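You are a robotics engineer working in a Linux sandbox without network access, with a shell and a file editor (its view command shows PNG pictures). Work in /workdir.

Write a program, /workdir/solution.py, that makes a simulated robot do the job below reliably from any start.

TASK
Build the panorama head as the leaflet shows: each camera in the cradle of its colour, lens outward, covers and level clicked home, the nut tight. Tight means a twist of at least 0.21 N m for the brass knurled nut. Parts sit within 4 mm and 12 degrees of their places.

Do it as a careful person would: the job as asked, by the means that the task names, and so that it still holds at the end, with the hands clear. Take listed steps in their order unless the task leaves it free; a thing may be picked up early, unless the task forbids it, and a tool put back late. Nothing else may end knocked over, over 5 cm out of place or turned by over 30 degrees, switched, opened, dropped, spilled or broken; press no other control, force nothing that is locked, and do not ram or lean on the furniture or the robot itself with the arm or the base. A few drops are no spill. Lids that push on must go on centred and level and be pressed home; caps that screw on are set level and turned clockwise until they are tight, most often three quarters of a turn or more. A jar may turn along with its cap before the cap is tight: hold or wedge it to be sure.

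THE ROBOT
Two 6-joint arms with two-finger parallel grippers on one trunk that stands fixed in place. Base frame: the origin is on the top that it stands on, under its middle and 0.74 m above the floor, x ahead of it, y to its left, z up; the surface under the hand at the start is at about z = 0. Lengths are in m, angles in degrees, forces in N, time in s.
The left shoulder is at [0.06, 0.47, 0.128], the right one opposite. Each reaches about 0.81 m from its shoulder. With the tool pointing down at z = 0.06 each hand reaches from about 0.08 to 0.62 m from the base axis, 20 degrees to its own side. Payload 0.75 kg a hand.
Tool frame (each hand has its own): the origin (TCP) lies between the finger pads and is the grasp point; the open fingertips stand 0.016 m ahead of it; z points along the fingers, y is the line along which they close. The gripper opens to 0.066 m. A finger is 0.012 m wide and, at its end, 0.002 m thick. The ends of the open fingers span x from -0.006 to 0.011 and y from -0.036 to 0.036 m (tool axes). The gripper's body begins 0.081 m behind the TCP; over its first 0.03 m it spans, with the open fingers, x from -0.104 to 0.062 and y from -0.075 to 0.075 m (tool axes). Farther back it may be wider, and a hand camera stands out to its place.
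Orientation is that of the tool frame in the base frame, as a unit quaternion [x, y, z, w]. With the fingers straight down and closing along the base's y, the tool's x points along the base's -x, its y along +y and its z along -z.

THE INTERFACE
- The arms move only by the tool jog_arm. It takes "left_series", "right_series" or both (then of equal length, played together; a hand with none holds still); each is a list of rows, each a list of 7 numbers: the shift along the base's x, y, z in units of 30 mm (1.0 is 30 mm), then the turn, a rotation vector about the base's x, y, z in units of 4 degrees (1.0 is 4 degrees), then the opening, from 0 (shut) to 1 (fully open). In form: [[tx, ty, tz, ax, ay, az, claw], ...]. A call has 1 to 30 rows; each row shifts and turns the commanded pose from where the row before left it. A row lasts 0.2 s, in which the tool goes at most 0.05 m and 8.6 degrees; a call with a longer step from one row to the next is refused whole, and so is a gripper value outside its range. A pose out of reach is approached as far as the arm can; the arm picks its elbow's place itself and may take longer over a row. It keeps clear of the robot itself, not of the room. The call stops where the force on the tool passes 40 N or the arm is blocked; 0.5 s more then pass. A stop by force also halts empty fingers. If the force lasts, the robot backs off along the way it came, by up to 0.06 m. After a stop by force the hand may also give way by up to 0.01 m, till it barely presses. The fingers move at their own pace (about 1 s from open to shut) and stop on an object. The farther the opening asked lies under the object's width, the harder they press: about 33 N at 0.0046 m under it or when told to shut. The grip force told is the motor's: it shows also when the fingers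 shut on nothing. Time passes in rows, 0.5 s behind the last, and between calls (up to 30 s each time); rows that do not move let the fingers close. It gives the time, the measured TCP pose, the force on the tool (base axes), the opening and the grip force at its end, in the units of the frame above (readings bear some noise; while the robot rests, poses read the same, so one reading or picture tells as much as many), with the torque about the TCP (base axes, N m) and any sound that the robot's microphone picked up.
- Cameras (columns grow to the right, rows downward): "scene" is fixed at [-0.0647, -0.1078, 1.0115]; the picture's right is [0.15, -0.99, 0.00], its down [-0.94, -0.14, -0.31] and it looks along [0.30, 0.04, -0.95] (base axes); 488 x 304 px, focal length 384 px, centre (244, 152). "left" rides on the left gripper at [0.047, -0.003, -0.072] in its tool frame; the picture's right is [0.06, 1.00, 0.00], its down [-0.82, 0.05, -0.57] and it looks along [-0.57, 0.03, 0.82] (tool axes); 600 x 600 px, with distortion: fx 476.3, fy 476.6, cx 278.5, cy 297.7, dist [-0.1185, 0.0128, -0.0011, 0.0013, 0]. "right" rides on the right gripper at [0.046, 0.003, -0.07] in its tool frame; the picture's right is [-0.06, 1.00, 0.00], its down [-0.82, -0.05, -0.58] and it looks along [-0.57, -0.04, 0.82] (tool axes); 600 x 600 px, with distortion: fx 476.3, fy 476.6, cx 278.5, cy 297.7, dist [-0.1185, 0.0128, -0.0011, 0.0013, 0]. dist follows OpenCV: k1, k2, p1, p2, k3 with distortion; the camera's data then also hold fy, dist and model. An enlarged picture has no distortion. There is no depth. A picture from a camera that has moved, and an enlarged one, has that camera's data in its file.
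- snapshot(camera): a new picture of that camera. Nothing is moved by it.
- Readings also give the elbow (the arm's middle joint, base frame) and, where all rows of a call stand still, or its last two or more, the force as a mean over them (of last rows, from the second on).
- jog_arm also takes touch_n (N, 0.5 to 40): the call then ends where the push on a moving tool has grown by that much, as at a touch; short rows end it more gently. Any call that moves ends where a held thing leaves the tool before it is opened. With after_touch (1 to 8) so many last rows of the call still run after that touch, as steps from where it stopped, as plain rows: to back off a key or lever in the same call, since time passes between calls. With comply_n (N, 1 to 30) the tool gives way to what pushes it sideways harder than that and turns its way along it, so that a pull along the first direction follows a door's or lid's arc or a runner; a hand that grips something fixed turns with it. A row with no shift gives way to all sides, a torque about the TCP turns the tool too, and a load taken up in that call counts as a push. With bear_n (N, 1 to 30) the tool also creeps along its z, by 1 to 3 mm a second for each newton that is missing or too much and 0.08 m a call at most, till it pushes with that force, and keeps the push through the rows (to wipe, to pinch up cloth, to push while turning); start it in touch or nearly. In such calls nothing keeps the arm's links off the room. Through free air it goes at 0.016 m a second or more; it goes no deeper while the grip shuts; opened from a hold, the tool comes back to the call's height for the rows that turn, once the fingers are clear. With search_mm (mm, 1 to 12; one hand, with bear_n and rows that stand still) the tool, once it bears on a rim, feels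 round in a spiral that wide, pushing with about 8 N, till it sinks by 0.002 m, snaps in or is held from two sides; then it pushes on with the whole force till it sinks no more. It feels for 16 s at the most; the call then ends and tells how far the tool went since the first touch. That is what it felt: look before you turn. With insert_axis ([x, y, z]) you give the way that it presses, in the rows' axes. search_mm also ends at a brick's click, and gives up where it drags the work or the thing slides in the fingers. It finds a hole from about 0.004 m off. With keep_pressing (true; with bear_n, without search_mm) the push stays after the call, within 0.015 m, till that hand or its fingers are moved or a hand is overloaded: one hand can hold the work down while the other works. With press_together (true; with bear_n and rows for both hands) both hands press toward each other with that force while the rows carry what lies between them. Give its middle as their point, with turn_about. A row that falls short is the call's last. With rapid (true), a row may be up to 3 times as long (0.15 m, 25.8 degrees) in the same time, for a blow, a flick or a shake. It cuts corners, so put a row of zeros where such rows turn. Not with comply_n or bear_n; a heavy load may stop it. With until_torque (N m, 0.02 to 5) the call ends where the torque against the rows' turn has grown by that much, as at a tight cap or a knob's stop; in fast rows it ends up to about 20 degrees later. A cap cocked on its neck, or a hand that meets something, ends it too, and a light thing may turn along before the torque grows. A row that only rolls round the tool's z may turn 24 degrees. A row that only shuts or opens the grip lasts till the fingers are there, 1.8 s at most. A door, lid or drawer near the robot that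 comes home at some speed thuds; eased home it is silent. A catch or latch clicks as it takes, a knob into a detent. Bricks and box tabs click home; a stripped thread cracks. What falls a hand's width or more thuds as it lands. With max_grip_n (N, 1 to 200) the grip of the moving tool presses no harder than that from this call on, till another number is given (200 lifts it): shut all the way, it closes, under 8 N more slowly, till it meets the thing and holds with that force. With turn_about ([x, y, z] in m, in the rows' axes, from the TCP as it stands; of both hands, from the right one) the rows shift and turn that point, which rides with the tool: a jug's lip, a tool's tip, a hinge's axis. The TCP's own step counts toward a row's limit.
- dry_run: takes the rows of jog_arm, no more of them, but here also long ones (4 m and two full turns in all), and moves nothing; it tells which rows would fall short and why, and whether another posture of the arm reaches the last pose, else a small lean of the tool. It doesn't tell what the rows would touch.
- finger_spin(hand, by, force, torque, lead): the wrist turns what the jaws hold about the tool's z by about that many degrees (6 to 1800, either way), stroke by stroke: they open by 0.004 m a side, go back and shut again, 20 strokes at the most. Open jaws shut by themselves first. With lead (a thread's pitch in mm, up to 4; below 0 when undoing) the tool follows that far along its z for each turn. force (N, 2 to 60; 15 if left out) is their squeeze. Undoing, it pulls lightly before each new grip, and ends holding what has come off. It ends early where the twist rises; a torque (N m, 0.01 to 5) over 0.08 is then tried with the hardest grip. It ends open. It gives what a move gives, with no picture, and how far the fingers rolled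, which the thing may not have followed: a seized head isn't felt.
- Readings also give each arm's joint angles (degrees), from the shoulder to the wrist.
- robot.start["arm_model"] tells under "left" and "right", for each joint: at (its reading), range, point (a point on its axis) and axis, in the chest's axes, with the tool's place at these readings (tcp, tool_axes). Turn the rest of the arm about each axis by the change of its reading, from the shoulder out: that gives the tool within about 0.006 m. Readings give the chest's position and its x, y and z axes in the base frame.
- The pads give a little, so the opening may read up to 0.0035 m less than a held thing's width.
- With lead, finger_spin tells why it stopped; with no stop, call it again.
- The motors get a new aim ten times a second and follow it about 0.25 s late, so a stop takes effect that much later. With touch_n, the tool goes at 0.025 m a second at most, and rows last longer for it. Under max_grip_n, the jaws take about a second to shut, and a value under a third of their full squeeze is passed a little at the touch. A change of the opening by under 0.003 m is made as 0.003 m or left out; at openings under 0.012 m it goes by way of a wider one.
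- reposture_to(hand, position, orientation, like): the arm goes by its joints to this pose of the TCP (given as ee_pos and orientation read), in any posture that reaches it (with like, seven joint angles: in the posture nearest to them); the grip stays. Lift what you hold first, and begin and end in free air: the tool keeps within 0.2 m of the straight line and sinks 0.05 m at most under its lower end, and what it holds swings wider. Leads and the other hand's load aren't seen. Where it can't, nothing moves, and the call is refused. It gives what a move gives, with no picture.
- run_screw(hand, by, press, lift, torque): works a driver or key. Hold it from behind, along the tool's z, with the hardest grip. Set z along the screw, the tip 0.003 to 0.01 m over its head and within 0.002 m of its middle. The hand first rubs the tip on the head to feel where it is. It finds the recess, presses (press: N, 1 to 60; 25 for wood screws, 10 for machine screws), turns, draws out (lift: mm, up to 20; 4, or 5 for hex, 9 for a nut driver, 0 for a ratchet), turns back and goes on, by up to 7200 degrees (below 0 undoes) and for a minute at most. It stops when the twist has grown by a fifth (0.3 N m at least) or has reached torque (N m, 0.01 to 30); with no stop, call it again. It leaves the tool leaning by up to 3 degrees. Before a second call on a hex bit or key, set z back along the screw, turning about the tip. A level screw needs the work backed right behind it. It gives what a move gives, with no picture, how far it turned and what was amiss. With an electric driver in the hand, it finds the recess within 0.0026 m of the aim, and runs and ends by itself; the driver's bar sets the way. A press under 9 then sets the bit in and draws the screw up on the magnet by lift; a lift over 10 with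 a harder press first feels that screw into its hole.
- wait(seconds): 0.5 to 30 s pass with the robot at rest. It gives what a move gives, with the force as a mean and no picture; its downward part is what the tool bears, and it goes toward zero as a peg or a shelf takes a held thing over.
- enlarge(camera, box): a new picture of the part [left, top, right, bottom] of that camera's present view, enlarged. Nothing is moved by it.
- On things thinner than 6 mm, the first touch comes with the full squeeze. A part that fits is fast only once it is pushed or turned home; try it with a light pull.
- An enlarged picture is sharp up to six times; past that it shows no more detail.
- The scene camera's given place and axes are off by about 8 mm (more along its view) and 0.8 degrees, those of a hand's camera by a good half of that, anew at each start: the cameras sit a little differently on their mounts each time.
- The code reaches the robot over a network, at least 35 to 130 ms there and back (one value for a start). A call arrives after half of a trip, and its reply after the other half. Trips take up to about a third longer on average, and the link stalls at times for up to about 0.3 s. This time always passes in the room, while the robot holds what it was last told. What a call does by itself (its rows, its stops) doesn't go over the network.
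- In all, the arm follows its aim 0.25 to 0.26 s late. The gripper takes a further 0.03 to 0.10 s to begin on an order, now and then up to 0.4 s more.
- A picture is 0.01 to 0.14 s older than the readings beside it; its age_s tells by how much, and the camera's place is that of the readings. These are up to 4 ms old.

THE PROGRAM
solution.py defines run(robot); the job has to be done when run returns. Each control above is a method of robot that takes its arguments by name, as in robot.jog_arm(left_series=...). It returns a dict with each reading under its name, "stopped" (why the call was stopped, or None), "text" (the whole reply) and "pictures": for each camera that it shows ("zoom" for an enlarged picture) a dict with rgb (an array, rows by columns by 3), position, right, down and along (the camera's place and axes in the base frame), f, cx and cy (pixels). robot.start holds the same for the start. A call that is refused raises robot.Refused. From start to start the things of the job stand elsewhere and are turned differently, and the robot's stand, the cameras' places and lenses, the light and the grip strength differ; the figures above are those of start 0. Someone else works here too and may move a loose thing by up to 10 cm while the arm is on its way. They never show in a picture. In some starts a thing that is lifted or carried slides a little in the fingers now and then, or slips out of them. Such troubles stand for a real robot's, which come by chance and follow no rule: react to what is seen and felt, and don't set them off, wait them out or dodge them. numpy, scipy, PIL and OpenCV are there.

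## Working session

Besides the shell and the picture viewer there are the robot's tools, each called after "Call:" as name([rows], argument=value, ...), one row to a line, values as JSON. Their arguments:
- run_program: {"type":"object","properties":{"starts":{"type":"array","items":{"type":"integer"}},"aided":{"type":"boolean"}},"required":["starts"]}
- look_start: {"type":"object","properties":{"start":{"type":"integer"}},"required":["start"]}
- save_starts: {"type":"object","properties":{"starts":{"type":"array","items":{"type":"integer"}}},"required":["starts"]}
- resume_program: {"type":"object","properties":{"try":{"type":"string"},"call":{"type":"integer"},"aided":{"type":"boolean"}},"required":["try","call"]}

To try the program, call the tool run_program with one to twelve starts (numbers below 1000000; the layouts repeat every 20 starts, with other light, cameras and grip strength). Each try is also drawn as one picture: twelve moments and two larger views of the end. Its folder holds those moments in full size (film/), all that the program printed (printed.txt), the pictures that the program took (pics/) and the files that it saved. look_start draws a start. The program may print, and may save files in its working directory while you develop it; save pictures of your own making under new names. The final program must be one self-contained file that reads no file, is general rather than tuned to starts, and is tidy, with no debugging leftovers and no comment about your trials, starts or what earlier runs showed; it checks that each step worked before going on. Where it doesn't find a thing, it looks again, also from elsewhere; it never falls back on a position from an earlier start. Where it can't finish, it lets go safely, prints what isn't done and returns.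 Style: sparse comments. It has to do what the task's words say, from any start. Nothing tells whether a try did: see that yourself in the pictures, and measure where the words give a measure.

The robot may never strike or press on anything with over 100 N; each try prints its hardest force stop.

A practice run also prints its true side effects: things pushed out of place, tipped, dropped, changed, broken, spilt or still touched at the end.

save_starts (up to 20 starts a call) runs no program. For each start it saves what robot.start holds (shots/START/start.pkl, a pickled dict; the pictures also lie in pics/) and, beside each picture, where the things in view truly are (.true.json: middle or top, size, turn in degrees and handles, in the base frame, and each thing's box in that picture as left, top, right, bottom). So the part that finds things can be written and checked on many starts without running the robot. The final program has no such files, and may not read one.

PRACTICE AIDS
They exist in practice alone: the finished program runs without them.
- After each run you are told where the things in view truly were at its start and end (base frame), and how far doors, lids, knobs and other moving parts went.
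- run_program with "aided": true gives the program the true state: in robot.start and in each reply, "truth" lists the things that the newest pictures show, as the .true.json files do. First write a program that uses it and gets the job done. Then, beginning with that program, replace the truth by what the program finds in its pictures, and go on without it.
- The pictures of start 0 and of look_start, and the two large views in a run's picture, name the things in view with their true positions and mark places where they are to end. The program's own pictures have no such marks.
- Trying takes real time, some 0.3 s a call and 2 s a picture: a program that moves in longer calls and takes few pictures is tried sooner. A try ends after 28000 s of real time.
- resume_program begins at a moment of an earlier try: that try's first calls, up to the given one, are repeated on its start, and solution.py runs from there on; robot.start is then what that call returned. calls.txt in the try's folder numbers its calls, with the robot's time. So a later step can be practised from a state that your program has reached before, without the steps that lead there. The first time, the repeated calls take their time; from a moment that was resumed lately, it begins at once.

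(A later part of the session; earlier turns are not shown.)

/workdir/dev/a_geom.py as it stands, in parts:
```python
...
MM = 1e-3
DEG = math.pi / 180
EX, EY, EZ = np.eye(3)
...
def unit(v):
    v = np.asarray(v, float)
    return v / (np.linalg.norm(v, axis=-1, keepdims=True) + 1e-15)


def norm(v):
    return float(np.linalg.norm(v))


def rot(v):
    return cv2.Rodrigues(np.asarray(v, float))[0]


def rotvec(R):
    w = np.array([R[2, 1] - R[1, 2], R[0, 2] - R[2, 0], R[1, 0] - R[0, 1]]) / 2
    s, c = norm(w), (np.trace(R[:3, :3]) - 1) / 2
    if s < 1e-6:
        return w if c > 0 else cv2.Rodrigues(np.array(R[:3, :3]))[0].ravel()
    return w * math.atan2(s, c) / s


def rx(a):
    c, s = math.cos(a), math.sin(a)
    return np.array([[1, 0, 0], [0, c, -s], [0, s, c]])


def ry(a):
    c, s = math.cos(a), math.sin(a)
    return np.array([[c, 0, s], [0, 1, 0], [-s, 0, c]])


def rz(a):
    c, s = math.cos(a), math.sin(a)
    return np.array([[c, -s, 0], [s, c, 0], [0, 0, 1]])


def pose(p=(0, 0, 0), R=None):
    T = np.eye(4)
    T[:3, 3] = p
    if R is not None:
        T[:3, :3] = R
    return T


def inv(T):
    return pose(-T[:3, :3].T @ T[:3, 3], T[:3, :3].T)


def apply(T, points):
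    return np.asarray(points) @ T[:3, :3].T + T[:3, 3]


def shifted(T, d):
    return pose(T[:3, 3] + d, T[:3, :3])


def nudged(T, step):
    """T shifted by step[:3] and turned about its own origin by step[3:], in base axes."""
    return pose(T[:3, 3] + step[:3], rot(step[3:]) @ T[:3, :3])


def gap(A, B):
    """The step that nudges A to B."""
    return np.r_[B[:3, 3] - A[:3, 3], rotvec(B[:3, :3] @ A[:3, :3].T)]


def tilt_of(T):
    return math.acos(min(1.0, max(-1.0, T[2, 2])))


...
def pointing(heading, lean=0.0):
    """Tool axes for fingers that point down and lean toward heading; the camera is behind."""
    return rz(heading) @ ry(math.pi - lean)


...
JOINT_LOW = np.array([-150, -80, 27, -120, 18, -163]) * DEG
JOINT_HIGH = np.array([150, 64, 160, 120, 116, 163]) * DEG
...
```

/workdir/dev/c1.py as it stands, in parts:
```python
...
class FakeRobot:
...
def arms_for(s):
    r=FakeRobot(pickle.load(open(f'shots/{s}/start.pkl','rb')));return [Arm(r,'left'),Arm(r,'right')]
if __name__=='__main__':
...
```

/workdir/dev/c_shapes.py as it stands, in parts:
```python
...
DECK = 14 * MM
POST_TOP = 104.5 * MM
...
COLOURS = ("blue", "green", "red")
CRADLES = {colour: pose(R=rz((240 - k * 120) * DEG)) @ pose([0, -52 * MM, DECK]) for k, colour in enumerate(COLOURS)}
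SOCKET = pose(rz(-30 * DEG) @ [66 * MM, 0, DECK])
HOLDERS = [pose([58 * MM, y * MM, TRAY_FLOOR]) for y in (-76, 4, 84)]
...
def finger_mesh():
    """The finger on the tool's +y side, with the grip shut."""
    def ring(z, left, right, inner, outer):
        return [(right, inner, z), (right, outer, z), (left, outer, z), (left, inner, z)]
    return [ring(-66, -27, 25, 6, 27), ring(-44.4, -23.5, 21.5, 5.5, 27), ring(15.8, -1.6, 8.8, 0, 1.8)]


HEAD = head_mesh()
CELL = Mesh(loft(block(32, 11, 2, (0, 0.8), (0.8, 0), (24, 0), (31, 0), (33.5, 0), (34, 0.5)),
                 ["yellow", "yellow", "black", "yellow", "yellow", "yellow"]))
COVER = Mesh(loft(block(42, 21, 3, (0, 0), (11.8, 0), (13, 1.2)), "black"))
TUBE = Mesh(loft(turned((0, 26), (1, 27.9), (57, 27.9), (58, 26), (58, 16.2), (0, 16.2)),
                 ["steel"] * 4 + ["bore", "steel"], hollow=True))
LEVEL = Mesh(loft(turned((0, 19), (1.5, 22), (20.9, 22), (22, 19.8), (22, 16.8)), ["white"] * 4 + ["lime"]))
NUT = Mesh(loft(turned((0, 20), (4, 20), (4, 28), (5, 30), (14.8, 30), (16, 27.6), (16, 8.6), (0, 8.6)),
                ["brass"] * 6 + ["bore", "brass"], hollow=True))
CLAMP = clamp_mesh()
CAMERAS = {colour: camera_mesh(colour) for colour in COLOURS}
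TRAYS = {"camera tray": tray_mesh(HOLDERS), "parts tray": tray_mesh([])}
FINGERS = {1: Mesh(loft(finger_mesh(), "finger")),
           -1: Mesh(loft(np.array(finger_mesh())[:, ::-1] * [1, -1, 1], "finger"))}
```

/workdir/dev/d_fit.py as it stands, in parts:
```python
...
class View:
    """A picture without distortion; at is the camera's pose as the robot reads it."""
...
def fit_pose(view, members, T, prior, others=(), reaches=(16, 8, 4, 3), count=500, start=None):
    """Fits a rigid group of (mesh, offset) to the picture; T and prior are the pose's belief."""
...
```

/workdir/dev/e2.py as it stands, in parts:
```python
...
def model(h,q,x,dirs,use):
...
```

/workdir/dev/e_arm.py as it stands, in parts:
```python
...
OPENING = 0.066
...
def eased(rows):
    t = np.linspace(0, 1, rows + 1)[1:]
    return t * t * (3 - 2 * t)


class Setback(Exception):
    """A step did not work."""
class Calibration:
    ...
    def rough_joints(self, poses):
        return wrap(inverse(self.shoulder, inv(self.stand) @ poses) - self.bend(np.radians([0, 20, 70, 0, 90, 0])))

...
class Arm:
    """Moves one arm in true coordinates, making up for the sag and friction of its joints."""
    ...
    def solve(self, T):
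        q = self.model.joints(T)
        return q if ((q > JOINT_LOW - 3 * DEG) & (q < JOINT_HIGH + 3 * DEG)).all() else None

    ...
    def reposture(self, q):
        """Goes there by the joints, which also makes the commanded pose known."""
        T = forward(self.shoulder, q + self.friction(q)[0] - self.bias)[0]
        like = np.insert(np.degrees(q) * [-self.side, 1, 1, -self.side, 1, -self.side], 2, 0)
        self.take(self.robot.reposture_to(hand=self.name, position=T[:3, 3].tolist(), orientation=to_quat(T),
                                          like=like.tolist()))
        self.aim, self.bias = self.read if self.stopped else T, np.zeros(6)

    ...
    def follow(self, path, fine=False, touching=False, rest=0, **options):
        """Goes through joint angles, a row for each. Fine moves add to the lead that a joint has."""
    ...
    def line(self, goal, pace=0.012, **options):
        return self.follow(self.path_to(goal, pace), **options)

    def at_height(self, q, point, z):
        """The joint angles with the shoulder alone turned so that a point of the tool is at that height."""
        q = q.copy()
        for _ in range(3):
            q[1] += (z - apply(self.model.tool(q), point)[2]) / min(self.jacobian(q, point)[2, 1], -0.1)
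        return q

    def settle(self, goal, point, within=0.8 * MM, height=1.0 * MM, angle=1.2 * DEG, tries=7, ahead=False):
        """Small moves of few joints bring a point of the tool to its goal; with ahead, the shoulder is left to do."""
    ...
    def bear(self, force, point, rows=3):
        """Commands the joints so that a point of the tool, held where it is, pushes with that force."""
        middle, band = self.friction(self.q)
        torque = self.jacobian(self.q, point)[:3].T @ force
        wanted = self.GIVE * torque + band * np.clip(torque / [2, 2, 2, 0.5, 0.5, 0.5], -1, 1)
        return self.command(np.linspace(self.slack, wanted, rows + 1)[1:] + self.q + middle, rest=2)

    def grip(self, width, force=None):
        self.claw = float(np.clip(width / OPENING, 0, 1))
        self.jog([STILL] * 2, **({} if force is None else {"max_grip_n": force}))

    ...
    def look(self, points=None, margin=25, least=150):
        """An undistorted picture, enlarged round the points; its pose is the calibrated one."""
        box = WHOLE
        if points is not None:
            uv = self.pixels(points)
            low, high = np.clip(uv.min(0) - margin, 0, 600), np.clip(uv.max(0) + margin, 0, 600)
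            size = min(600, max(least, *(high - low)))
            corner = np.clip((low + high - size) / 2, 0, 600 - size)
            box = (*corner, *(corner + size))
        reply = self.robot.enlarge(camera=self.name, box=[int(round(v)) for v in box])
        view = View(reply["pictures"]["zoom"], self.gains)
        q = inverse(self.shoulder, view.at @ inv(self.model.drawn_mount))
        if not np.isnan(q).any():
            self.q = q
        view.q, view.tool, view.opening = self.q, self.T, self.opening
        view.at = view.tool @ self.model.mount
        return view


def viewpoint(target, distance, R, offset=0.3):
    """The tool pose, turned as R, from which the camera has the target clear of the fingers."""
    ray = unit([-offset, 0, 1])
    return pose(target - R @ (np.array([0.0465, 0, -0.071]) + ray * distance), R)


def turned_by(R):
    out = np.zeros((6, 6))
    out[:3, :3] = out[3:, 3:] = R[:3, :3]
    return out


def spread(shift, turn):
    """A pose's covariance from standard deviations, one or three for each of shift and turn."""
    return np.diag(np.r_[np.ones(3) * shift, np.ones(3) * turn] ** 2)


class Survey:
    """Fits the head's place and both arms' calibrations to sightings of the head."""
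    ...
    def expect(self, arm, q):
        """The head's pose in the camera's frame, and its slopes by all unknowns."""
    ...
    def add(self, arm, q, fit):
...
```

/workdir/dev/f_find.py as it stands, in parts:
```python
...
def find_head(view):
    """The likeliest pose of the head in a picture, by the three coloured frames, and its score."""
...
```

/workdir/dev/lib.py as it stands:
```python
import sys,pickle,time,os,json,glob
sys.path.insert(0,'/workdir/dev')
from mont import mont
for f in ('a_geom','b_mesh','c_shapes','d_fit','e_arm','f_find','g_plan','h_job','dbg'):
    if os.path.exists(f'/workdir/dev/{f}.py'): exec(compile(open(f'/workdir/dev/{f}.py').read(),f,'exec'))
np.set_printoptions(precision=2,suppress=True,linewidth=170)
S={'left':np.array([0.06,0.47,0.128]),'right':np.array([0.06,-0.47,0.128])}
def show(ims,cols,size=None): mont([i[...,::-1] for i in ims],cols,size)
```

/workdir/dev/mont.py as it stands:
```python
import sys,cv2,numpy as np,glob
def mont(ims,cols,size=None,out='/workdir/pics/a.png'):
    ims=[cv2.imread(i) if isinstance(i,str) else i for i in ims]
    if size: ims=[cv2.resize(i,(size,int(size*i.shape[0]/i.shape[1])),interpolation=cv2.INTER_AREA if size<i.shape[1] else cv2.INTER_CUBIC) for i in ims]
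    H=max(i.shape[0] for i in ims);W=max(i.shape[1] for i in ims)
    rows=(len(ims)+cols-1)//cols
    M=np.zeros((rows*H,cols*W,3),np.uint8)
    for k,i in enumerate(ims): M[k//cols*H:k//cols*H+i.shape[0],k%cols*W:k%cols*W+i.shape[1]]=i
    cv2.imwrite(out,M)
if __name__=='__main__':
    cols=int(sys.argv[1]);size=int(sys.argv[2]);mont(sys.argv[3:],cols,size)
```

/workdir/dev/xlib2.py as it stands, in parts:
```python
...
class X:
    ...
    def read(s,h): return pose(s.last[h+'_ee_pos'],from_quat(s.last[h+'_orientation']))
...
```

```bash
cd /workdir; cat > dev/f_scene.py <<'E'


# ------------------------------------------------------------------- scene

PAD = np.array([3.5, 0, 11]) * MM
UP = np.eye(3)


def solid(centre, size, radius=0.0, R=None):
    """A box with rounded upright edges, given in mm."""
    return pose(np.array(centre) * MM, R), np.array(size) * MM / 2, radius * MM


def spins(count):
    return [rz(2 * math.pi * k / count) for k in range(count)]


@dataclass(eq=False)
class Kind:
    """A sort of part. Pinches are (point in mm, closing axis, width in mm, cost); rests are ways to lie."""
    name: str
    mesh: Mesh
    solids: list
    symmetry: list
    pinches: list
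    rests: list
    paint: str

    def __post_init__(self):
        self.round = len(self.symmetry) > 8
        grasps = []
        for point, axis, width, cost in self.pinches:
            down = -EZ if abs(axis[2]) < 0.5 else EX
            for angle, flip in itertools.product(np.arange(-180, 180, 7.5) * DEG, (1, -1)):
                z = rot(axis * angle) @ down
                R = np.array([np.cross(axis * flip, z), axis * flip, z]).T
                grasps.append((pose(np.array(point) * MM - R @ PAD, R), width * MM, cost))
        self.grasps, self.widths, self.costs = map(np.array, zip(*grasps)) if grasps else ((), (), ())

    def resting(self, xy, R, floor=0.0):
        """The pose, turned as R, with the middle over xy and the lowest point on the floor."""
        middle = R @ self.mesh.centre
        return pose([xy[0] - middle[0], xy[1] - middle[1], floor - (self.mesh.verts @ R[2]).min()], R)


def camera_kind(colour):
    pinches = [((0, 0, 34), EX, 58, 0), ((0, 0, 24), EX, 58, 1), ((0, 0, 22), EZ, 44, 3)]
    pinches += [((x, 0, z), EY, 26, 2) for x in (-21, 21) for z in (30, 37)]
    return Kind(colour + " camera", CAMERAS[colour], [solid((0, 0, 22), (58, 26, 44), 4), solid((0, -16, 29), (23, 6, 23))],
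                spins(1), pinches, [UP, rx(-90 * DEG), rx(72 * DEG), ry(90 * DEG), ry(-90 * DEG), rx(math.pi)], colour)


KINDS = {kind.name: kind for kind in [camera_kind(colour) for colour in COLOURS] + [
    Kind("cell", CELL, [solid((0, 0, 17), (32, 11, 34), 2)], spins(2),
         [((0, 0, 31), EX, 32, 0), ((0, 0, 32.5), EX, 32, 1), ((0, 0, 31), EY, 11, 1.5), ((0, 0, 17), EZ, 34, 3)]
         + [((0, y, z), EX, 32, 1.2) for y in (-3, 3) for z in (20, 30, 32)],
         [UP, rx(90 * DEG), ry(90 * DEG), rx(math.pi)], "yellow"),
    Kind("cover", COVER, [solid((0, 0, 6.5), (42, 21, 13), 3)], spins(2),
         [((0, 0, z), axis, width, cost + extra) for z, cost in ((8.5, 0), (10.5, 0.6), (6.5, 1))
          for axis, width, extra in ((EX, 42, 0), (EY, 21, 0.5))],
         [UP, rx(90 * DEG), ry(90 * DEG)], "black"),
    Kind("clamp", CLAMP, [solid((0, 0, 9), (30, 30, 18), 15)]
         + [solid(R @ [38, 0, 3], (50, 22, 6), 4, R) for R in map(rz, np.radians([30, 150, 270]))], spins(3),
         [((0, 0, z), rz(a * DEG) @ EX, 30, cost) for a in range(0, 60, 10) for z, cost in ((13.5, 0), (15.5, 0.8))],
         [UP, rx(math.pi)], "orange"),
    Kind("nut", NUT, [solid((0, 0, 10), (30, 30, 12), 15)], spins(24),
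         [((0, 0, 11), EX, 30, 0), ((0, 0, 13), EX, 30, 0.8)], [UP, rx(math.pi), rx(90 * DEG)], "brass"),
    Kind("level", LEVEL, [solid((0, 0, 11), (22, 22, 22), 11)], spins(24),
         [((0, 0, 16), EX, 22, 0), ((0, 0, 18), EX, 22, 0.8), ((0, 0, 11), EX, 22, 1)],
         [UP, rx(90 * DEG), rx(math.pi)], "white"),
    Kind("tube", TUBE, [solid((0, 0, 29), (28, 28, 58), 14)], spins(24),
         [((0, 0, 46), EX, 28, 0), ((0, 0, 34), EX, 28, 1)], [UP, rx(90 * DEG)], "steel")]}
HEAD_KIND = Kind("head", HEAD, [solid((0, 0, 7), (174, 174, 14), 87), solid((0, 0, 52), (15, 15, 105), 7.5),
                                (SOCKET @ pose([0, 0, 3.5 * MM]), np.array([15.5, 15.5, 3.5]) * MM, 6 * MM)]
                 + [(at @ pose([0, 0, 6.5 * MM]), np.array([33.5, 17.5, 6.5]) * MM, 3 * MM) for at in CRADLES.values()],
                 spins(1), [], [UP], "steel")
TRAY_SOLIDS = ([solid((0, 0, 2), (208, 268, 4))] + [solid((x, 0, 4.5), (5, 268, 9)) for x in (-102, 102)]
               + [solid((0, y, 4.5), (208, 5, 9)) for y in (-132, 132)])
HOLDER_SOLIDS = [(at @ pose([0, 0, 5 * MM]), np.array([24.3, 13.9, 5]) * MM, 2 * MM) for at in HOLDERS]
TRAY_KINDS = [Kind(name, TRAYS[name], TRAY_SOLIDS + extra, spins(1), [], [UP], "tray")
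              for name, extra in (("camera tray", HOLDER_SOLIDS), ("parts tray", []))]


@dataclass(eq=False)
class Thing:
    """A thing's pose, in the room or, with a parent, on the head or in a hand."""
    kind: Kind
    local: np.ndarray
    parent: object = None

    @property
    def T(self):
        return self.local if self.parent is None else self.parent.T @ self.local

    @property
    def middle(self):
        return apply(self.T, self.kind.mesh.centre)

    def put(self, T, parent=None):
        self.parent, self.local = parent, T if parent is None else inv(parent.T) @ T

    def solids(self, T=None):
        T = self.T if T is None else T
        return [(T @ at, half, radius) for at, half, radius in self.kind.solids]

    def corners(self, T=None):
        low, high = self.kind.mesh.verts.min(0), self.kind.mesh.verts.max(0)
        return apply(self.T if T is None else T, list(itertools.product(*zip(low, high))))


class Obstacles:
    def __init__(self, solids):
        at, self.half, self.radius = map(np.array, zip(*solids))
        self.centre, self.axes = at[:, :3, 3], at[:, :3, :3]

    def distances(self, points, rows=slice(None)):
        d = np.abs((points - self.centre[rows, None]) @ self.axes[rows]) - self.half[rows, None]
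        radius = self.radius[rows, None]
        x, y, z = d[..., 0] + radius, d[..., 1] + radius, d[..., 2]
        flat = np.hypot(np.maximum(x, 0), np.maximum(y, 0)) + np.minimum(np.maximum(x, y), 0) - radius
        return np.hypot(np.maximum(flat, 0), np.maximum(z, 0)) + np.minimum(np.maximum(flat, z), 0)

    def clearance(self, points, padding=0.0):
        """The least distance of the points from the solids and the table."""
        middle = (points.min(0) + points.max(0)) / 2
        near = self.distances(middle[None])[:, 0] < np.linalg.norm(points - middle, axis=1).max() + 0.03
        return float((np.vstack([self.distances(points, near), points[None, :, 2]]) - padding).min())


def outline(corners, spacing):
    corners = np.array(corners, float)
    return np.vstack([np.linspace(a, b, int(norm(b - a) / spacing) + 2)[:-1]
                      for a, b in zip(corners, np.roll(corners, -1, 0))])


def gripper_points():
    """Points on the shut +y finger and on the hand's body, each with the room it needs."""
    _, base, tip = np.array(finger_mesh(), float)
    finger = np.vstack([outline(tip + (base - tip) * t, 3 + 9 * t) for t in (0, .05, .11, .18, .27, .38, .5, .64, .8, 1)]
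                       + [outline(base + [0, 0, dz], 12) for dz in (-12, -24)])
    body = np.vstack([outline([(x0, -y, z), (x1, -y, z), (x1, y, z), (x0, y, z)], 12) for x0, x1, y, z in (
        (-24, 24, 75, -81), (-8, 8, 60, -81), (-30, 30, 75, -105), (40, 62, 12, -76), (24, 64, 12, -95),
        (-95, -60, 30, -104), (-78, -30, 12, -108), (-106, -50, 32, -125), (-104, 35, 32, -150), (-35, 35, 40, -200))])
    return finger * MM, np.clip(0.06 * (16 - finger[:, 2]), 0, 4) * MM, body * MM


FINGER_POINTS, FINGER_PADDING, BODY_POINTS = gripper_points()


def hand_points(opening, body=True):
    finger = FINGER_POINTS + [0, opening / 2, 0]
    points = [finger, finger * [1, -1, 1]] + [BODY_POINTS] * body
    return np.vstack(points), np.r_[FINGER_PADDING, FINGER_PADDING, [6 * MM] * len(BODY_POINTS) * body]


class Scene:
    """What is known of the things on the table."""

    def __init__(self, arms):
        self.arms, self.head, self.things, self.trays = arms, None, [], []
        self.fixtures = [solid((0, 0, 500), (120, 120, 1000), 60)]
        self.fixtures += [solid((*arm.shoulder[:2] / MM, 80), (170, 170, 160), 85) for arm in arms]

    def standing(self, without=()):
        return [thing for thing in [self.head] + self.trays + self.things
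                if thing is not None and thing not in without and thing.parent not in self.arms]

    def obstacles(self, without=(), extra=()):
        return Obstacles(self.fixtures + list(extra) + [s for thing in self.standing(without) for s in thing.solids()])

    def bodies(self, view, without=(), around=None):
        """Meshes and their poses in the camera's frame; with around, only those that may overlap that ball."""
        eye = inv(view.at)
        bodies = [(thing.kind.mesh, eye @ thing.T) for thing in [self.head] + self.trays + self.things
                  if thing is not None and thing not in without and thing.parent in (None, self.head, view.arm)]
        bodies += [(mesh, eye @ view.tool @ pose([0, side * view.opening / 2, 0])) for side, mesh in FINGERS.items()]
        if around is None:
            return bodies
        centre, radius = apply(eye, around[0]), around[1]

        def overlaps(mesh, T):
            other = apply(T, mesh.centre)
            apart = math.acos(np.clip(unit(other) @ unit(centre), -1, 1))
            return apart < math.asin(min(1, mesh.radius / norm(other))) + math.asin(min(1, radius / norm(centre)))
        return [body for body in bodies if overlaps(*body)]

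    def fit(self, view, thing, shift, turn, T=None, axes=UP, wide=4 * MM, start=None):
        """Fits a thing, and what is mounted on it, to a picture. Returns its pose in the room and the fit."""
        T = thing.T if T is None else T
        mounted = [other for other in self.things if other.parent is thing]
        members = [(thing.kind.mesh, np.eye(4))] + [(other.kind.mesh, other.local) for other in mounted]
        eye, middle = inv(view.at), apply(T if start is None else start, thing.kind.mesh.centre)
        frame = turned_by(eye[:3, :3] @ axes)
        reaches = [max(3.0, min(48.0, wide * view.f / max(0.05, apply(eye, middle)[2])))]
        while reaches[-1] > 4:
            reaches.append(max(3.0, reaches[-1] / 2))
        fit = fit_pose(view, members, eye @ T, frame @ np.linalg.inv(spread(shift, turn)) @ frame.T,
                       self.bodies(view, mounted + [thing], (middle, thing.kind.mesh.radius + wide)), reaches + [3],
                       600 if thing is self.head else 220, None if start is None else eye @ start)
        return view.at @ fit.T, fit
E
git mv 2>/dev/null; mv dev/f_find.py dev/g_find.py; cat > dev/h_plan.py <<'E'


# ---------------------------------------------------------------- planning

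CRUISE = 0.13
HOVER = 12 * MM


def posture_cost(q):
    """How far joint angles are from comfortable ones; infinite outside their range."""
    d = np.degrees(q)
    cost = ((np.maximum(48 - d[..., 2], 0) / 12) ** 2 + (np.maximum(d[..., 4] - 106, 0) / 8) ** 2
            + (np.maximum(40 - d[..., 4], 0) / 12) ** 2 + (d[..., 3] / 90) ** 2 + (d[..., 5] / 165) ** 6)
    return np.where(((q > JOINT_LOW) & (q < JOINT_HIGH)).all(-1), cost, np.inf)


def raised(arm, q, points, height):
    """The joint angles with the shoulder turned back until the points of the tool are above a height."""
    for _ in range(2):
        heights = apply(arm.model.tool(q), points)[:, 2]
        if heights.min() < height - 1 * MM:
            q = arm.at_height(q, points[heights.argmin()], height)
    return q


class Stances:
    """The cost of each grasp of a thing at one pose, for one arm. Collisions are checked on demand.

    With entry, the thing is set down from that far above; without, it is picked up."""

    def __init__(self, arm, thing, T, obstacles, entry=None, symmetry=None, grasps=None, upright=25 * DEG):
        self.arm, self.thing, self.obstacles, self.entry = arm, thing, obstacles, entry
        kind = thing.kind
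        self.poses = np.array([T @ pose(R=R) for R in symmetry or kind.symmetry])
        self.widths = kind.widths if grasps is None else np.full(len(grasps), arm.opening + 1.5 * MM)
        self.tools = self.poses[:, None] @ (kind.grasps if grasps is None else grasps)
        lean = np.arccos(np.clip(-self.tools[..., 2, 2], -1, 1))
        self.cost = np.where(lean < 64 * DEG, (lean / upright) ** 2 + (self.tools[..., 2, 1] / 0.3) ** 2, np.inf)
        some = np.isfinite(self.cost)
        angles = [arm.model.rough_joints(T) for T in self.course(self.tools[some])]
        self.cost[some] += np.max([posture_cost(q) for q in angles], 0)
        self.cost[some] += np.where(np.ptp(angles, axis=0)[:, 5] < math.pi, 0, np.inf)
        self.openings = {}

    def course(self, tool):
        """The tool at the thing, and at the ends of its straight ways in and out."""
        above, back = tool.copy(), tool.copy()
        if self.entry is not None:
            above[..., 2, 3] += self.entry + 4 * MM
            return [tool, above]
        above[..., 2, 3] += 20 * MM
        back[..., :3, 3] -= tool[..., :3, 2] * 40 * MM
        return [tool, above, back]

    def checked(self, grasp):
        """Whether the best way to take that grasp has been checked before; if not, it is now."""
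        index = (int(self.cost[:, grasp].argmin()), grasp)
        if index in self.openings:
            return True
        self.openings[index], penalty = self.check(index)
        self.cost[index] += penalty
        return False

    def check(self, index):
        arm, (tool, *ends), width = self.arm, self.course(self.tools[index]), self.widths[index[1]]
        angles = [arm.solve(T) for T in [tool] + ends]
        if any(q is None for q in angles):
            return width, np.inf
        shut = hand_points(width, body=False)
        room = self.obstacles.clearance(apply(tool, shut[0]), shut[1])
        for at, half, radius in self.thing.solids(self.poses[index[0]])[1:]:
            room = min(room, Obstacles([(at, half, radius)]).clearance(apply(tool, shut[0])))
        way = [tool] + [nudged(tool, gap(tool, end) * t) for end in ends for t in (0.25, 0.6, 1)]
        for q in angles[1:]:
            high = raised(arm, q, shut[0][::12], CRUISE)
            way += [arm.model.tool(q + (high - q) * t) for t in (0.3, 0.65, 1)]
        best = (width, np.inf)
        for spare, extra in ((14 * MM, 0), (8 * MM, 0.5)) if self.entry is None else ((8 * MM, 0),):
            opening = min(OPENING, width + spare)
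            points, padding = hand_points(opening)
            least = room
            for T in way:
                if least > 1 * MM:
                    least = min(least, self.obstacles.clearance(apply(T, points), padding))
            penalty = extra + (max(4.5 * MM - least, 0) / (2 * MM)) ** 2 if least > 1 * MM else np.inf
            if penalty < best[1]:
                best = (opening, penalty)
            if penalty < 0.5:
                break
        eye = (ends[-1] @ arm.model.mount)[:3, 3]
        sight = np.linspace(eye, apply(tool, PAD), 12)[:8]
        return best[0], best[1] + (max(25 * MM - self.obstacles.clearance(sight), 0) / (12 * MM)) ** 2

    def choice(self, grasp):
        """The thing's pose, the tool's pose and the opening for the best way to take a grasp."""
        index = (int(self.cost[:, grasp].argmin()), grasp)
        return self.poses[index[0]], self.tools[index], self.openings[index]


def best_grasp(stances, costs=0.0, limit=np.inf):
    """The grasp that suits all stances best, and its cost."""
    while True:
        total = costs + sum(s.cost.min(0) for s in stances)
        grasp = int(total.argmin())
        if not total[grasp] < limit:
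            return None, np.inf
        if all(s.checked(grasp) for s in stances):
            return grasp, float(total[grasp])


@dataclass
class Leg:
    """One carry: an arm, its stances for picking, a grasp, and where to set down if not at the goal."""
    cost: float
    arm: Arm = None
    pick: Stances = None
    grasp: int = None
    stopover: np.ndarray = None


def plan_carry(scene, thing, goal, entry, shun=()):
    """The first leg of the best way to bring a thing to its goal, by way of a stopover if need be."""
    kind, arms, obstacles = thing.kind, scene.arms, scene.obstacles([thing])
    picks = [Stances(arm, thing, thing.T, obstacles, upright=35 * DEG) for arm in arms]
    for pick in picks:
        for arm, tool in shun:
            if arm is pick.arm:
                pick.cost += 3 * ((pick.tools[..., :3, :3] * tool[:3, :3]).sum((-1, -2)) > 2.8)
    places = [Stances(arm, thing, goal, obstacles, entry, upright=17 * DEG) for arm in arms]
    best = Leg(np.inf)
    for pick, place in zip(picks, places):
        grasp, cost = best_grasp([pick, place], kind.costs, best.cost)
        if grasp is not None:
            best = Leg(cost, pick.arm, pick, grasp)
    detour = 5.0
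    if best.cost < detour + 2:
        return best
    spots = [np.array([x, y]) for x in np.arange(0.14, 0.45, 0.03) for y in np.arange(-0.4, 0.41, 0.04)]
    reach = kind.mesh.radius + 22 * MM
    spots = [xy for xy in spots if obstacles.distances(np.array([[*xy, 6 * MM]])).min() > reach]
    spots.sort(key=lambda xy: norm((xy - [0.2, 0]) * [1, 1.5]))
    spots = spots[:1] + [xy for xy in spots[1:] if norm(xy - spots[0]) > 0.07][:2]
    for rests in (kind.rests[:1], [R for R in kind.rests if abs(R[2, 2]) < 0.1]):
        turning = rests[0] is not UP
        if turning and (best.arm or tilt_of(thing.T) < 100 * DEG):
            break
        headings = spins(1 if kind.round and not turning else 12)
        for xy, R, heading in itertools.product(spots, rests, headings):
            stop = kind.resting(xy, heading @ R)
            second = 0.0 if turning else min(best_grasp(
                [Stances(place.arm, thing, stop, obstacles, upright=35 * DEG), place], kind.costs, best.cost - detour)[1]
                for place in places)
            for pick in picks if second + detour < best.cost else ():
                down = Stances(pick.arm, thing, stop, obstacles, 5 * MM, upright=35 * DEG)
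                grasp, first = best_grasp([pick, down], kind.costs, best.cost - detour - second)
                if grasp is not None:
                    best = Leg(first + second + detour, pick.arm, pick, grasp, stop)
    return best
E
cat > dev/i_job.py <<'E'


# --------------------------------------------------------------------- job

GRIP = 18.0


@dataclass
class Step:
    """A part, its seat on the head, and how far above that seat it first meets its guide."""
    name: str
    kind: Kind
    seat: np.ndarray
    entry: float
    base: "Step" = None
    clicks: bool = False
    thing: Thing = None


def leaflet_steps():
    steps = [Step("the spacer tube", KINDS["tube"], pose([0, 0, DECK]), POST_TOP - DECK),
             Step("the level", KINDS["level"], SOCKET, 7 * MM, clicks=True)]
    cameras = [Step(f"the {colour} camera", KINDS[colour + " camera"], CRADLES[colour], 13 * MM) for colour in COLOURS]
    cells = [Step(f"the cell of {step.name}", KINDS["cell"], pose([0, 0, 20 * MM]), 24 * MM, step) for step in cameras]
    covers = [Step(f"the cover of {step.name}", KINDS["cover"], pose([0, 0, 44 * MM]), 10 * MM, step, True)
              for step in cameras]
    top = DECK + 58 * MM
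    return steps + cameras + cells + covers + [
        Step("the clamp", KINDS["clamp"], pose([0, 0, top]), POST_TOP - top),
        Step("the nut", KINDS["nut"], pose([0, 0, top + 18 * MM]), POST_TOP - top - 18 * MM)]


class Job:
    def __init__(self, robot):
        self.robot = robot
        self.arms = [Arm(robot, "left"), Arm(robot, "right")]
        self.scene = Scene(self.arms)
        self.steps = leaflet_steps()

    # ---- moving about

    def held(self, arm):
        return next((thing for thing in self.scene.things if thing.parent is arm), None)

    def travel(self, arm, goal, alone=True):
        """Rises by the shoulder, crosses above everything and sinks to the joint angles."""
        if alone:
            self.park(self.arms[arm is self.arms[0]])
        thing = self.held(arm)
        points = hand_points(arm.opening)[0][::5]
        if thing:
            points = np.vstack([points, thing.corners(thing.local)])
        first, last = (raised(arm, q, points, CRUISE) for q in (arm.q, goal))
        lever = np.array([0.5, 0.5, 0.4, 0.3, 0.3, 0.2])
        path = []
        for a, b, pace in ((arm.q, first, 0.025), (first, last, 0.028 if thing else 0.04), (last, goal, 0.02)):
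            if np.abs(b - a).max() > 0.01 * DEG:
                leg = a + np.outer(eased(int(1.3 * np.abs((b - a) * lever).max() / pace) + 3), b - a)
                path += [raised(arm, q, points, CRUISE) for q in leg] if b is last else list(leg)
        if path and arm.follow(path):
            raise Setback("the arm was stopped on its way: " + arm.stopped)

    def park(self, arm):
        q = arm.solve(pose([0.26, 0.42 * arm.side, 0.2], pointing(0, 10 * DEG)))
        if np.abs(q - arm.q)[:3].max() > 8 * DEG:
            self.travel(arm, q, alone=False)

    def stances(self, arm, target, distances, leans, low=0.12):
        """Joint angles from which the camera sees a point, clear of the fingers."""
        turns = [rot(lean * DEG * rz(way) @ EX) for lean in leans for way in np.arange(8 if lean else 1) * 45 * DEG]
        tools = np.array([viewpoint(target, distance, R @ pointing(heading * DEG))
                          for R in turns for heading in range(0, 360, 30) for distance in distances])
        angles = arm.model.rough_joints(tools)
        obstacles, points = self.scene.obstacles(), hand_points(OPENING)[0][::9]
        return [(q, T) for q, T in zip(angles, tools) if posture_cost(q) < 4
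                and apply(T, points)[:, 2].min() > low and obstacles.clearance(apply(T, points)) > 0.03]

    # ---- calibrating

    def calibrate(self, head):
        """Views the head from many sides with each hand, and so learns where the hands truly are."""
        survey, weight = Survey(self.arms, head), np.linalg.inv(spread(0.5 * MM, 0.15 * DEG))
        prior = np.linalg.inv(spread(0.02, 5 * DEG))
        for arm in self.arms:
            good = 0
            for _ in range(14):
                def worth(option):
                    J = survey.expect(arm, option[0])[1]
                    gain = np.linalg.slogdet(np.eye(6) + weight @ J @ survey.covariance @ J.T)[1]
                    return gain - 0.3 * np.abs(option[0] - arm.q).max()
                self.travel(arm, max(self.stances(arm, survey.head[:3, 3] + [0, 0, 0.02], (0.24, 0.3),
                                                  (0, 15, 30) if good else (0, 10), 0.15 if good else 0.18), key=worth)[0])
                view = arm.look()
                start = survey.expect(arm, view.q)[0] if good > 1 else inv(view.at) @ find_head(view)[0]
                fit = fit_pose(view, [(HEAD, np.eye(4))], start, prior, self.scene.bodies(view), (30, 16, 8, 4, 3), 700)
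                if fit.found > 0.7:
                    survey.add(arm, view.q, fit)
                    good += 1
                if good == 7:
                    break
            else:
                raise Setback("the head could not be measured")
        self.scene.head = Thing(HEAD_KIND, survey.head)

    # ---- picking

    def inspect(self, arm, thing, wide=5 * MM):
        """Measures a loose thing anew; tells whether it is there."""
        view = arm.look(thing.corners(), margin=50)
        T, fit = self.scene.fit(view, thing, np.array([5, 5, 1.5]) * MM, np.array([3, 3, 8]) * DEG, wide=wide)
        note("inspect", thing, T, fit, view)
        if fit.found > 0.55:
            thing.put(T)
        return fit.found > 0.55

    def pick(self, thing, leg):
        arm = leg.arm
        _, tool, opening = leg.pick.choice(leg.grasp)
        width, before = thing.kind.widths[leg.grasp], thing.middle
        arm.claw = opening / OPENING
        self.travel(arm, arm.solve(leg.pick.course(tool)[2]))
        hold = inv(thing.T) @ tool
        if not self.inspect(arm, thing):
            raise Setback("it is no longer where it was")
        if thing.kind.round:
            tool = shifted(tool, thing.middle - before)
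        else:
            tool = thing.T @ hold
        for back, within in ((18 * MM, 1.5 * MM), (0, 1.0 * MM)):
            goal = tool @ pose([0, 0, -back])
            if arm.line(shifted(goal, [0, 0, 1.5 * MM]), 0.008) or arm.force[2] > 16:
                raise Setback("the fingers met something")
            worst = arm.settle(goal, PAD, within, 3 * MM if back else 1 * MM, 2 * DEG, 2 if back else 5)
        note("settled", worst, gap(tool, arm.T))
        self.inspect(arm, thing, 3 * MM)
        arm.grip(0, GRIP)
        note("grip", arm.opening, width)
        if abs(arm.opening - width + 1.5 * MM) > 3 * MM:
            raise Setback("the fingers did not close on it")
        thing.put(thing.T, arm)
        thing.local[1, 3] -= apply(thing.local, apply(inv(inv(thing.T) @ tool), np.zeros(3)) * 0 + apply(inv(thing.T) @ tool, PAD))[1]
        if arm.line(shifted(arm.T, [0, 0, 18 * MM]), 0.008):
            raise Setback("it did not come up: " + arm.stopped)

    # ---- placing

    def goal_of(self, step):
        return (step.base.thing.T if step.base else self.scene.head.T) @ step.seat

    def measure(self, arm, thing, step, wide):
        """One picture of the held thing and of the head under it."""
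        scene, head = self.scene, self.scene.head
        around = self.goal_of(step)[:3, 3] + 0.05 * np.vstack([UP[:2], -UP[:2]])
        view = arm.look(np.vstack([thing.corners(), around]))
        T, fit = scene.fit(view, thing, np.array([2.5, 1, 2.5]) * MM, np.array([3, 6, 4]) * DEG, axes=view.tool[:3, :3],
                           wide=wide)
        note("in hand", thing, T, fit, view)
        if fit.found < 0.45:
            raise Setback("it is not in the fingers as it was")
        thing.put(T, arm)
        T, fit = scene.fit(view, head, np.array([1.5, 1.5, 0.7]) * MM, np.array([0.15, 0.15, 0.6]) * DEG, wide=wide)
        note("head", head, T, fit, view)
        if fit.found < 0.45:
            raise Setback("the head is not where it was")
        head.put(T)
        if step.base:
            base = step.base.thing
            T, fit = scene.fit(view, base, np.array([0.5, 0.5, 0.2]) * MM, np.array([0.3, 0.2, 0.8]) * DEG, wide=2 * MM)
            note("base", base, T, fit, view)
            base.put(T, head)

    def seating(self, arm, thing, goal, entry):
        """The best of the equal poses in which the held thing can reach a goal."""
        options = Stances(arm, thing, goal, self.scene.obstacles(), entry, grasps=inv(thing.local)[None], upright=17 * DEG)
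        if best_grasp([options])[0] is None:
            raise Setback("it cannot be fitted as it is held")
        return inv(goal) @ options.choice(0)[0]

    def insert(self, arm, thing, step):
        turn = self.seating(arm, thing, self.goal_of(step), step.entry)

        def tool(height):
            goal = self.goal_of(step) @ turn
            if thing.kind.round:
                goal = goal @ pose(R=rz(rotvec(goal[:3, :3].T @ wanted[:3, :3] @ thing.local[:3, :3])[2]))
            return shifted(goal, [0, 0, height]) @ inv(thing.local)

        def height():
            return thing.T[2, 3] - self.goal_of(step)[2, 3]

        def poised(above):
            q = arm.solve(tool(step.entry))
            if q is None:
                raise Setback("its place is out of reach")
            return arm.at_height(q, thing.local[:3, 3], self.goal_of(step)[2, 3] + step.entry + above)

        wanted = self.goal_of(step) @ turn @ inv(thing.local)
        self.travel(arm, raised(arm, poised(HOVER), thing.corners(thing.local), CRUISE))
        self.measure(arm, thing, step, 5 * MM)
        arm.follow(arm.q + np.outer(eased(10), poised(9 * MM) - arm.q))
        self.measure(arm, thing, step, 2.5 * MM)
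        point = thing.local[:3, 3]
        worst = arm.settle(tool(step.entry), point, 0.4 * MM, ahead=True, tries=10)
        note("aimed", worst, height())
        arm.follow([arm.at_height(arm.q, point, self.goal_of(step)[2, 3] + step.entry + h) for h in np.array([5, 3]) * MM], fine=True)
        worst = arm.settle(tool(step.entry), point, 0.4 * MM, ahead=True, tries=5)
        note("aimed", worst, height(), gap(self.goal_of(step) @ turn, thing.T), truth=thing)
        arm.follow([arm.at_height(arm.q, point, self.goal_of(step)[2, 3] + step.entry - h) for h in np.array([-1, 1, 3, 5]) * MM],
                   fine=True, touching=True, rest=2)
        note("entered", height(), gap(self.goal_of(step) @ turn, thing.T), arm.force, truth=thing)
        if thing.kind.name == "nut":
            return
        while height() > 14 * MM:
            arm.line(tool(max(height() - 25 * MM, 8 * MM)), 0.005, touching=True, rest=2)
            note("down", height(), gap(self.goal_of(step) @ turn, thing.T), arm.force)
            if arm.force[2] > 14:
                raise Setback("it does not go in")
        arm.line(tool(-1 * MM), 0.003, touching=True, rest=2)
        note("seated", height(), gap(self.goal_of(step) @ turn, thing.T), arm.force, truth=thing)
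        for force in (10, 20, 28) if step.clicks else (6,):
            arm.bear(-force * EZ, point)
            note("borne", force, height(), gap(self.goal_of(step) @ turn, thing.T), arm.force, said(arm), truth=thing)
        arm.bear(-2 * EZ, point)
        thing.put(self.goal_of(step) @ turn, self.scene.head)
        step.thing = thing
        self.release(arm)
        view = arm.look(thing.corners(), margin=60)
        T, fit = self.scene.fit(view, thing, np.array([1, 1, 2]) * MM, 1.5 * DEG, wide=4 * MM)
        note("after", thing, T, fit, view, truth=thing)

    def release(self, arm):
        arm.grip(arm.opening + 9 * MM)
        arm.follow(arm.q + np.outer(eased(6), arm.at_height(arm.q, PAD, apply(arm.T, PAD)[2] + 22 * MM) - arm.q))

    def set_down(self, arm, thing, stop):
        goal = stop @ self.seating(arm, thing, stop, 5 * MM)
        self.travel(arm, arm.solve(shifted(goal, [0, 0, 20 * MM]) @ inv(thing.local)))
        view = arm.look(thing.corners())
        T, fit = self.scene.fit(view, thing, np.array([2.5, 1, 2.5]) * MM, np.array([3, 6, 4]) * DEG, axes=view.tool[:3, :3])
        note("in hand", thing, T, fit, view)
        thing.put(T, arm)
        tool = goal @ inv(thing.local)
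        arm.line(shifted(tool, [0, 0, 5 * MM]), 0.006)
        arm.settle(shifted(tool, [0, 0, 4 * MM]), thing.local[:3, 3], 2 * MM, 2 * MM)
        arm.line(shifted(tool, [0, 0, -1.5 * MM]), 0.003, touching=True)
        note("set down", gap(goal, thing.T), arm.force, truth=thing)
        thing.put(goal)
        self.release(arm)

    def do(self, step):
        while step.thing is None:
            loose = [thing for thing in self.scene.things if thing.kind is step.kind and thing.parent is None]
            leg, thing = min(((plan_carry(self.scene, thing, self.goal_of(step), step.entry), thing) for thing in loose),
                             key=lambda option: option[0].cost)
            if leg.arm is None:
                raise Setback("no way to carry it was found")
            note("PLAN", step.name, leg.arm.name, leg.cost, leg.stopover is not None, math.degrees(math.acos(-leg.pick.choice(leg.grasp)[1][2, 2])))
            self.pick(thing, leg)
            if leg.stopover is None:
                self.insert(leg.arm, thing, step)
                return leg.arm, thing
            self.set_down(leg.arm, thing, leg.stopover)
E
sed -i "s/view.q, view.tool, view.opening = self.q, self.T, self.opening/view.arm, view.q, view.tool, view.opening = self, self.q, self.T, self.opening/" dev/e_arm.py
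sed -i "s/('a_geom','b_mesh','c_shapes','d_fit','e_arm','f_find','g_plan','h_job','dbg')/('a_geom','b_mesh','c_shapes','d_fit','e_arm','f_scene','g_find','h_plan','i_job','dbg')/" dev/lib.py
cat > dev/x_common.py <<'E'


import pickle, time
np.set_printoptions(precision=1, suppress=True, linewidth=200)
LOG, CALLS, CTX = [], [], {}
def keep(view, **k):
    LOG.append(dict(jpg=cv2.imencode('.jpg', np.clip(view.rgb[..., ::-1], 0, 255).astype(np.uint8), [1, 95])[1], f=view.f, c=view.c, at=view.at, q=view.q, tool=view.tool, opening=view.opening, arm=view.arm.name, call=len(CALLS), **k))
def dump(**k):
    pickle.dump(dict(log=LOG, calls=CALLS, **k), open('log.pkl', 'wb'))
class Recorder:
    def __init__(self, robot): self._r = robot; self.start = robot.start; self.Refused = robot.Refused; self.truth = robot.start.get('truth')
    def __getattr__(self, name):
        def call(**k):
            r = getattr(self._r, name)(**k); self.truth = r.get('truth') or self.truth
            CALLS.append((name, k, {a: b for a, b in r.items() if a not in ('pictures',)})); return r
        return call
def said(arm):
    return [l for l in arm.text.split('\n') if not l.startswith(('left', 'right', 'chest', 'time', 'stops so'))]
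def fmt(x):
    if isinstance(x, np.ndarray) and x.shape == (6,): return str(x / [MM, MM, MM, DEG, DEG, DEG])
    if isinstance(x, float): return '%.1f' % (x / MM) + 'mm' if abs(x) < 0.11 else '%.1f' % x
    return str(x)
def note(what, *a, truth=None):
    if a and isinstance(a[0], Thing):
        thing, T, fit, view = a; g = gap(thing.T, T)
        keep(view, what=what, kind=thing.kind.name, T=T, T0=thing.T, found=fit.found, scene=[(t.kind.name, t.T) for t in CTX['job'].scene.standing() + [t for t in CTX['job'].scene.things if t.parent is view.arm]])
        s = '#%d %s found %.2f/%d %s' % (len(LOG) - 1, thing.kind.name, fit.found, fit.points, fmt(g))
    else: s = ' '.join(map(fmt, a))
    if truth is not None and CTX['job'].robot.truth and 'G' in CTX:
        c = apply(inv(CTX['G']), truth.middle); t = min((t for t in CTX['job'].robot.truth if truth.kind.name.split()[-1] in t['name'].split()[-1]), key=lambda t: norm(c - t['centre']), default=None)
        if t: s += ' | true-est %s tilt %s z %s' % ((t['centre'] - c) / MM, t.get('tilt'), t.get('foot_top_z'))
    print('%4d %s %s' % (len(CALLS), what, s))
def truth_frame(head, truth):
    t = [t for t in truth if t['name'] == 'round steel head'][0]
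    return head @ inv(pose([t['centre'][0], t['centre'][1], 0], rz(t['yaw'] * DEG)))
def things_from_truth(scene, truth, G):
    for t in truth:
        n = t['name']; last = n.split()[-1]; key = n.split()[0] + ' camera' if last == 'camera' else last
        R = rz(t['yaw'] * DEG)
        if last == 'tray': scene.trays.append(Thing(TRAY_KINDS['parts' in n], G @ pose([*t['centre'][:2], 0], R)))
        elif key in KINDS: scene.things.append(Thing(KINDS[key], G @ KINDS[key].resting(t['centre'], R, t['foot_top_z'][0])))
E
cat > dev/t6.py <<'E'


def run(robot):
    robot = Recorder(robot); job = CTX['job'] = Job(robot); truth = robot.start['truth']
    try:
        view = View(robot.enlarge(camera='scene', box=[0, 0, 488, 304])['pictures']['zoom'])
        head, score = find_head(view)
        job.scene.fixtures.append(solid((640, 0, 60), (320, 500, 100), 0, ry(-54 * DEG)))
        for arm in job.arms: arm.reposture(arm.q)
        job.calibrate(head)
        CTX['G'] = truth_frame(job.scene.head.T, truth); things_from_truth(job.scene, truth, CTX['G'])
        for step in job.steps:
            arm, thing = job.do(step)
        arm.grip(0, 200)
    finally:
        dump(values=[a.model.values for a in job.arms], G=CTX.get('G'))
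E
cat > dev/k3.py <<'E'
from lib import *
from c1 import arms_for,FakeRobot
exec(open('dev/x_common.py').read())
def truth_of(s):
    out={}
    for f in sorted(glob.glob(f'shots/{s}/pics/*.true.json')):
        for t in json.load(open(f)): out[(t['name'],tuple(t['centre']))]=t
    return list(out.values())
for s in map(int,sys.argv[1:]):
    job=Job(FakeRobot(pickle.load(open(f'shots/{s}/start.pkl','rb'))));tr=truth_of(s);sc=job.scene
    sc.head=Thing(HEAD_KIND,inv(truth_frame(np.eye(4),tr)));things_from_truth(sc,[t for t in tr if 'yaw' in t],np.eye(4));print(s,sc.head.T[:2,3]*1000,end=' ');t0=time.time()
    for st in job.steps:
        o=[(plan_carry(sc,t,job.goal_of(st),st.entry),t) for t in sc.things if t.kind is st.kind and t.parent is None]
        if not o: print('?',end=' ');st.thing=Thing(st.kind,job.goal_of(st));continue
        leg,t=min(o,key=lambda x:x[0].cost)
        print('%s:%s%.0f%s'%(st.kind.name[:3],leg.arm.name[0].upper() if leg.arm else '-',leg.cost,'*' if leg.stopover is not None else '')+('/%d'%round(math.degrees(math.acos(-leg.pick.choice(leg.grasp)[1][2,2]))) if leg.arm else ''),end=' ')
        t.put(job.goal_of(st),sc.head);st.thing=t
    print('%.0fs'%(time.time()-t0))
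E
python dev/k3.py 2 3 5 8 9 11 14 19
```

```text
Traceback (most recent call last):
  File "/workdir/dev/k3.py", line 10, in <module>
    job=Job(FakeRobot(pickle.load(open(f'shots/{s}/start.pkl','rb'))));tr=truth_of(s);sc=job.scene
                                                                          ~~~~~~~~^^^
  File "/workdir/dev/k3.py", line 7, in truth_of
    for t in json.load(open(f)): out[(t['name'],tuple(t['centre']))]=t
                                      ~^^^^^^^^
TypeError: string indices must be integers, not 'str'
```

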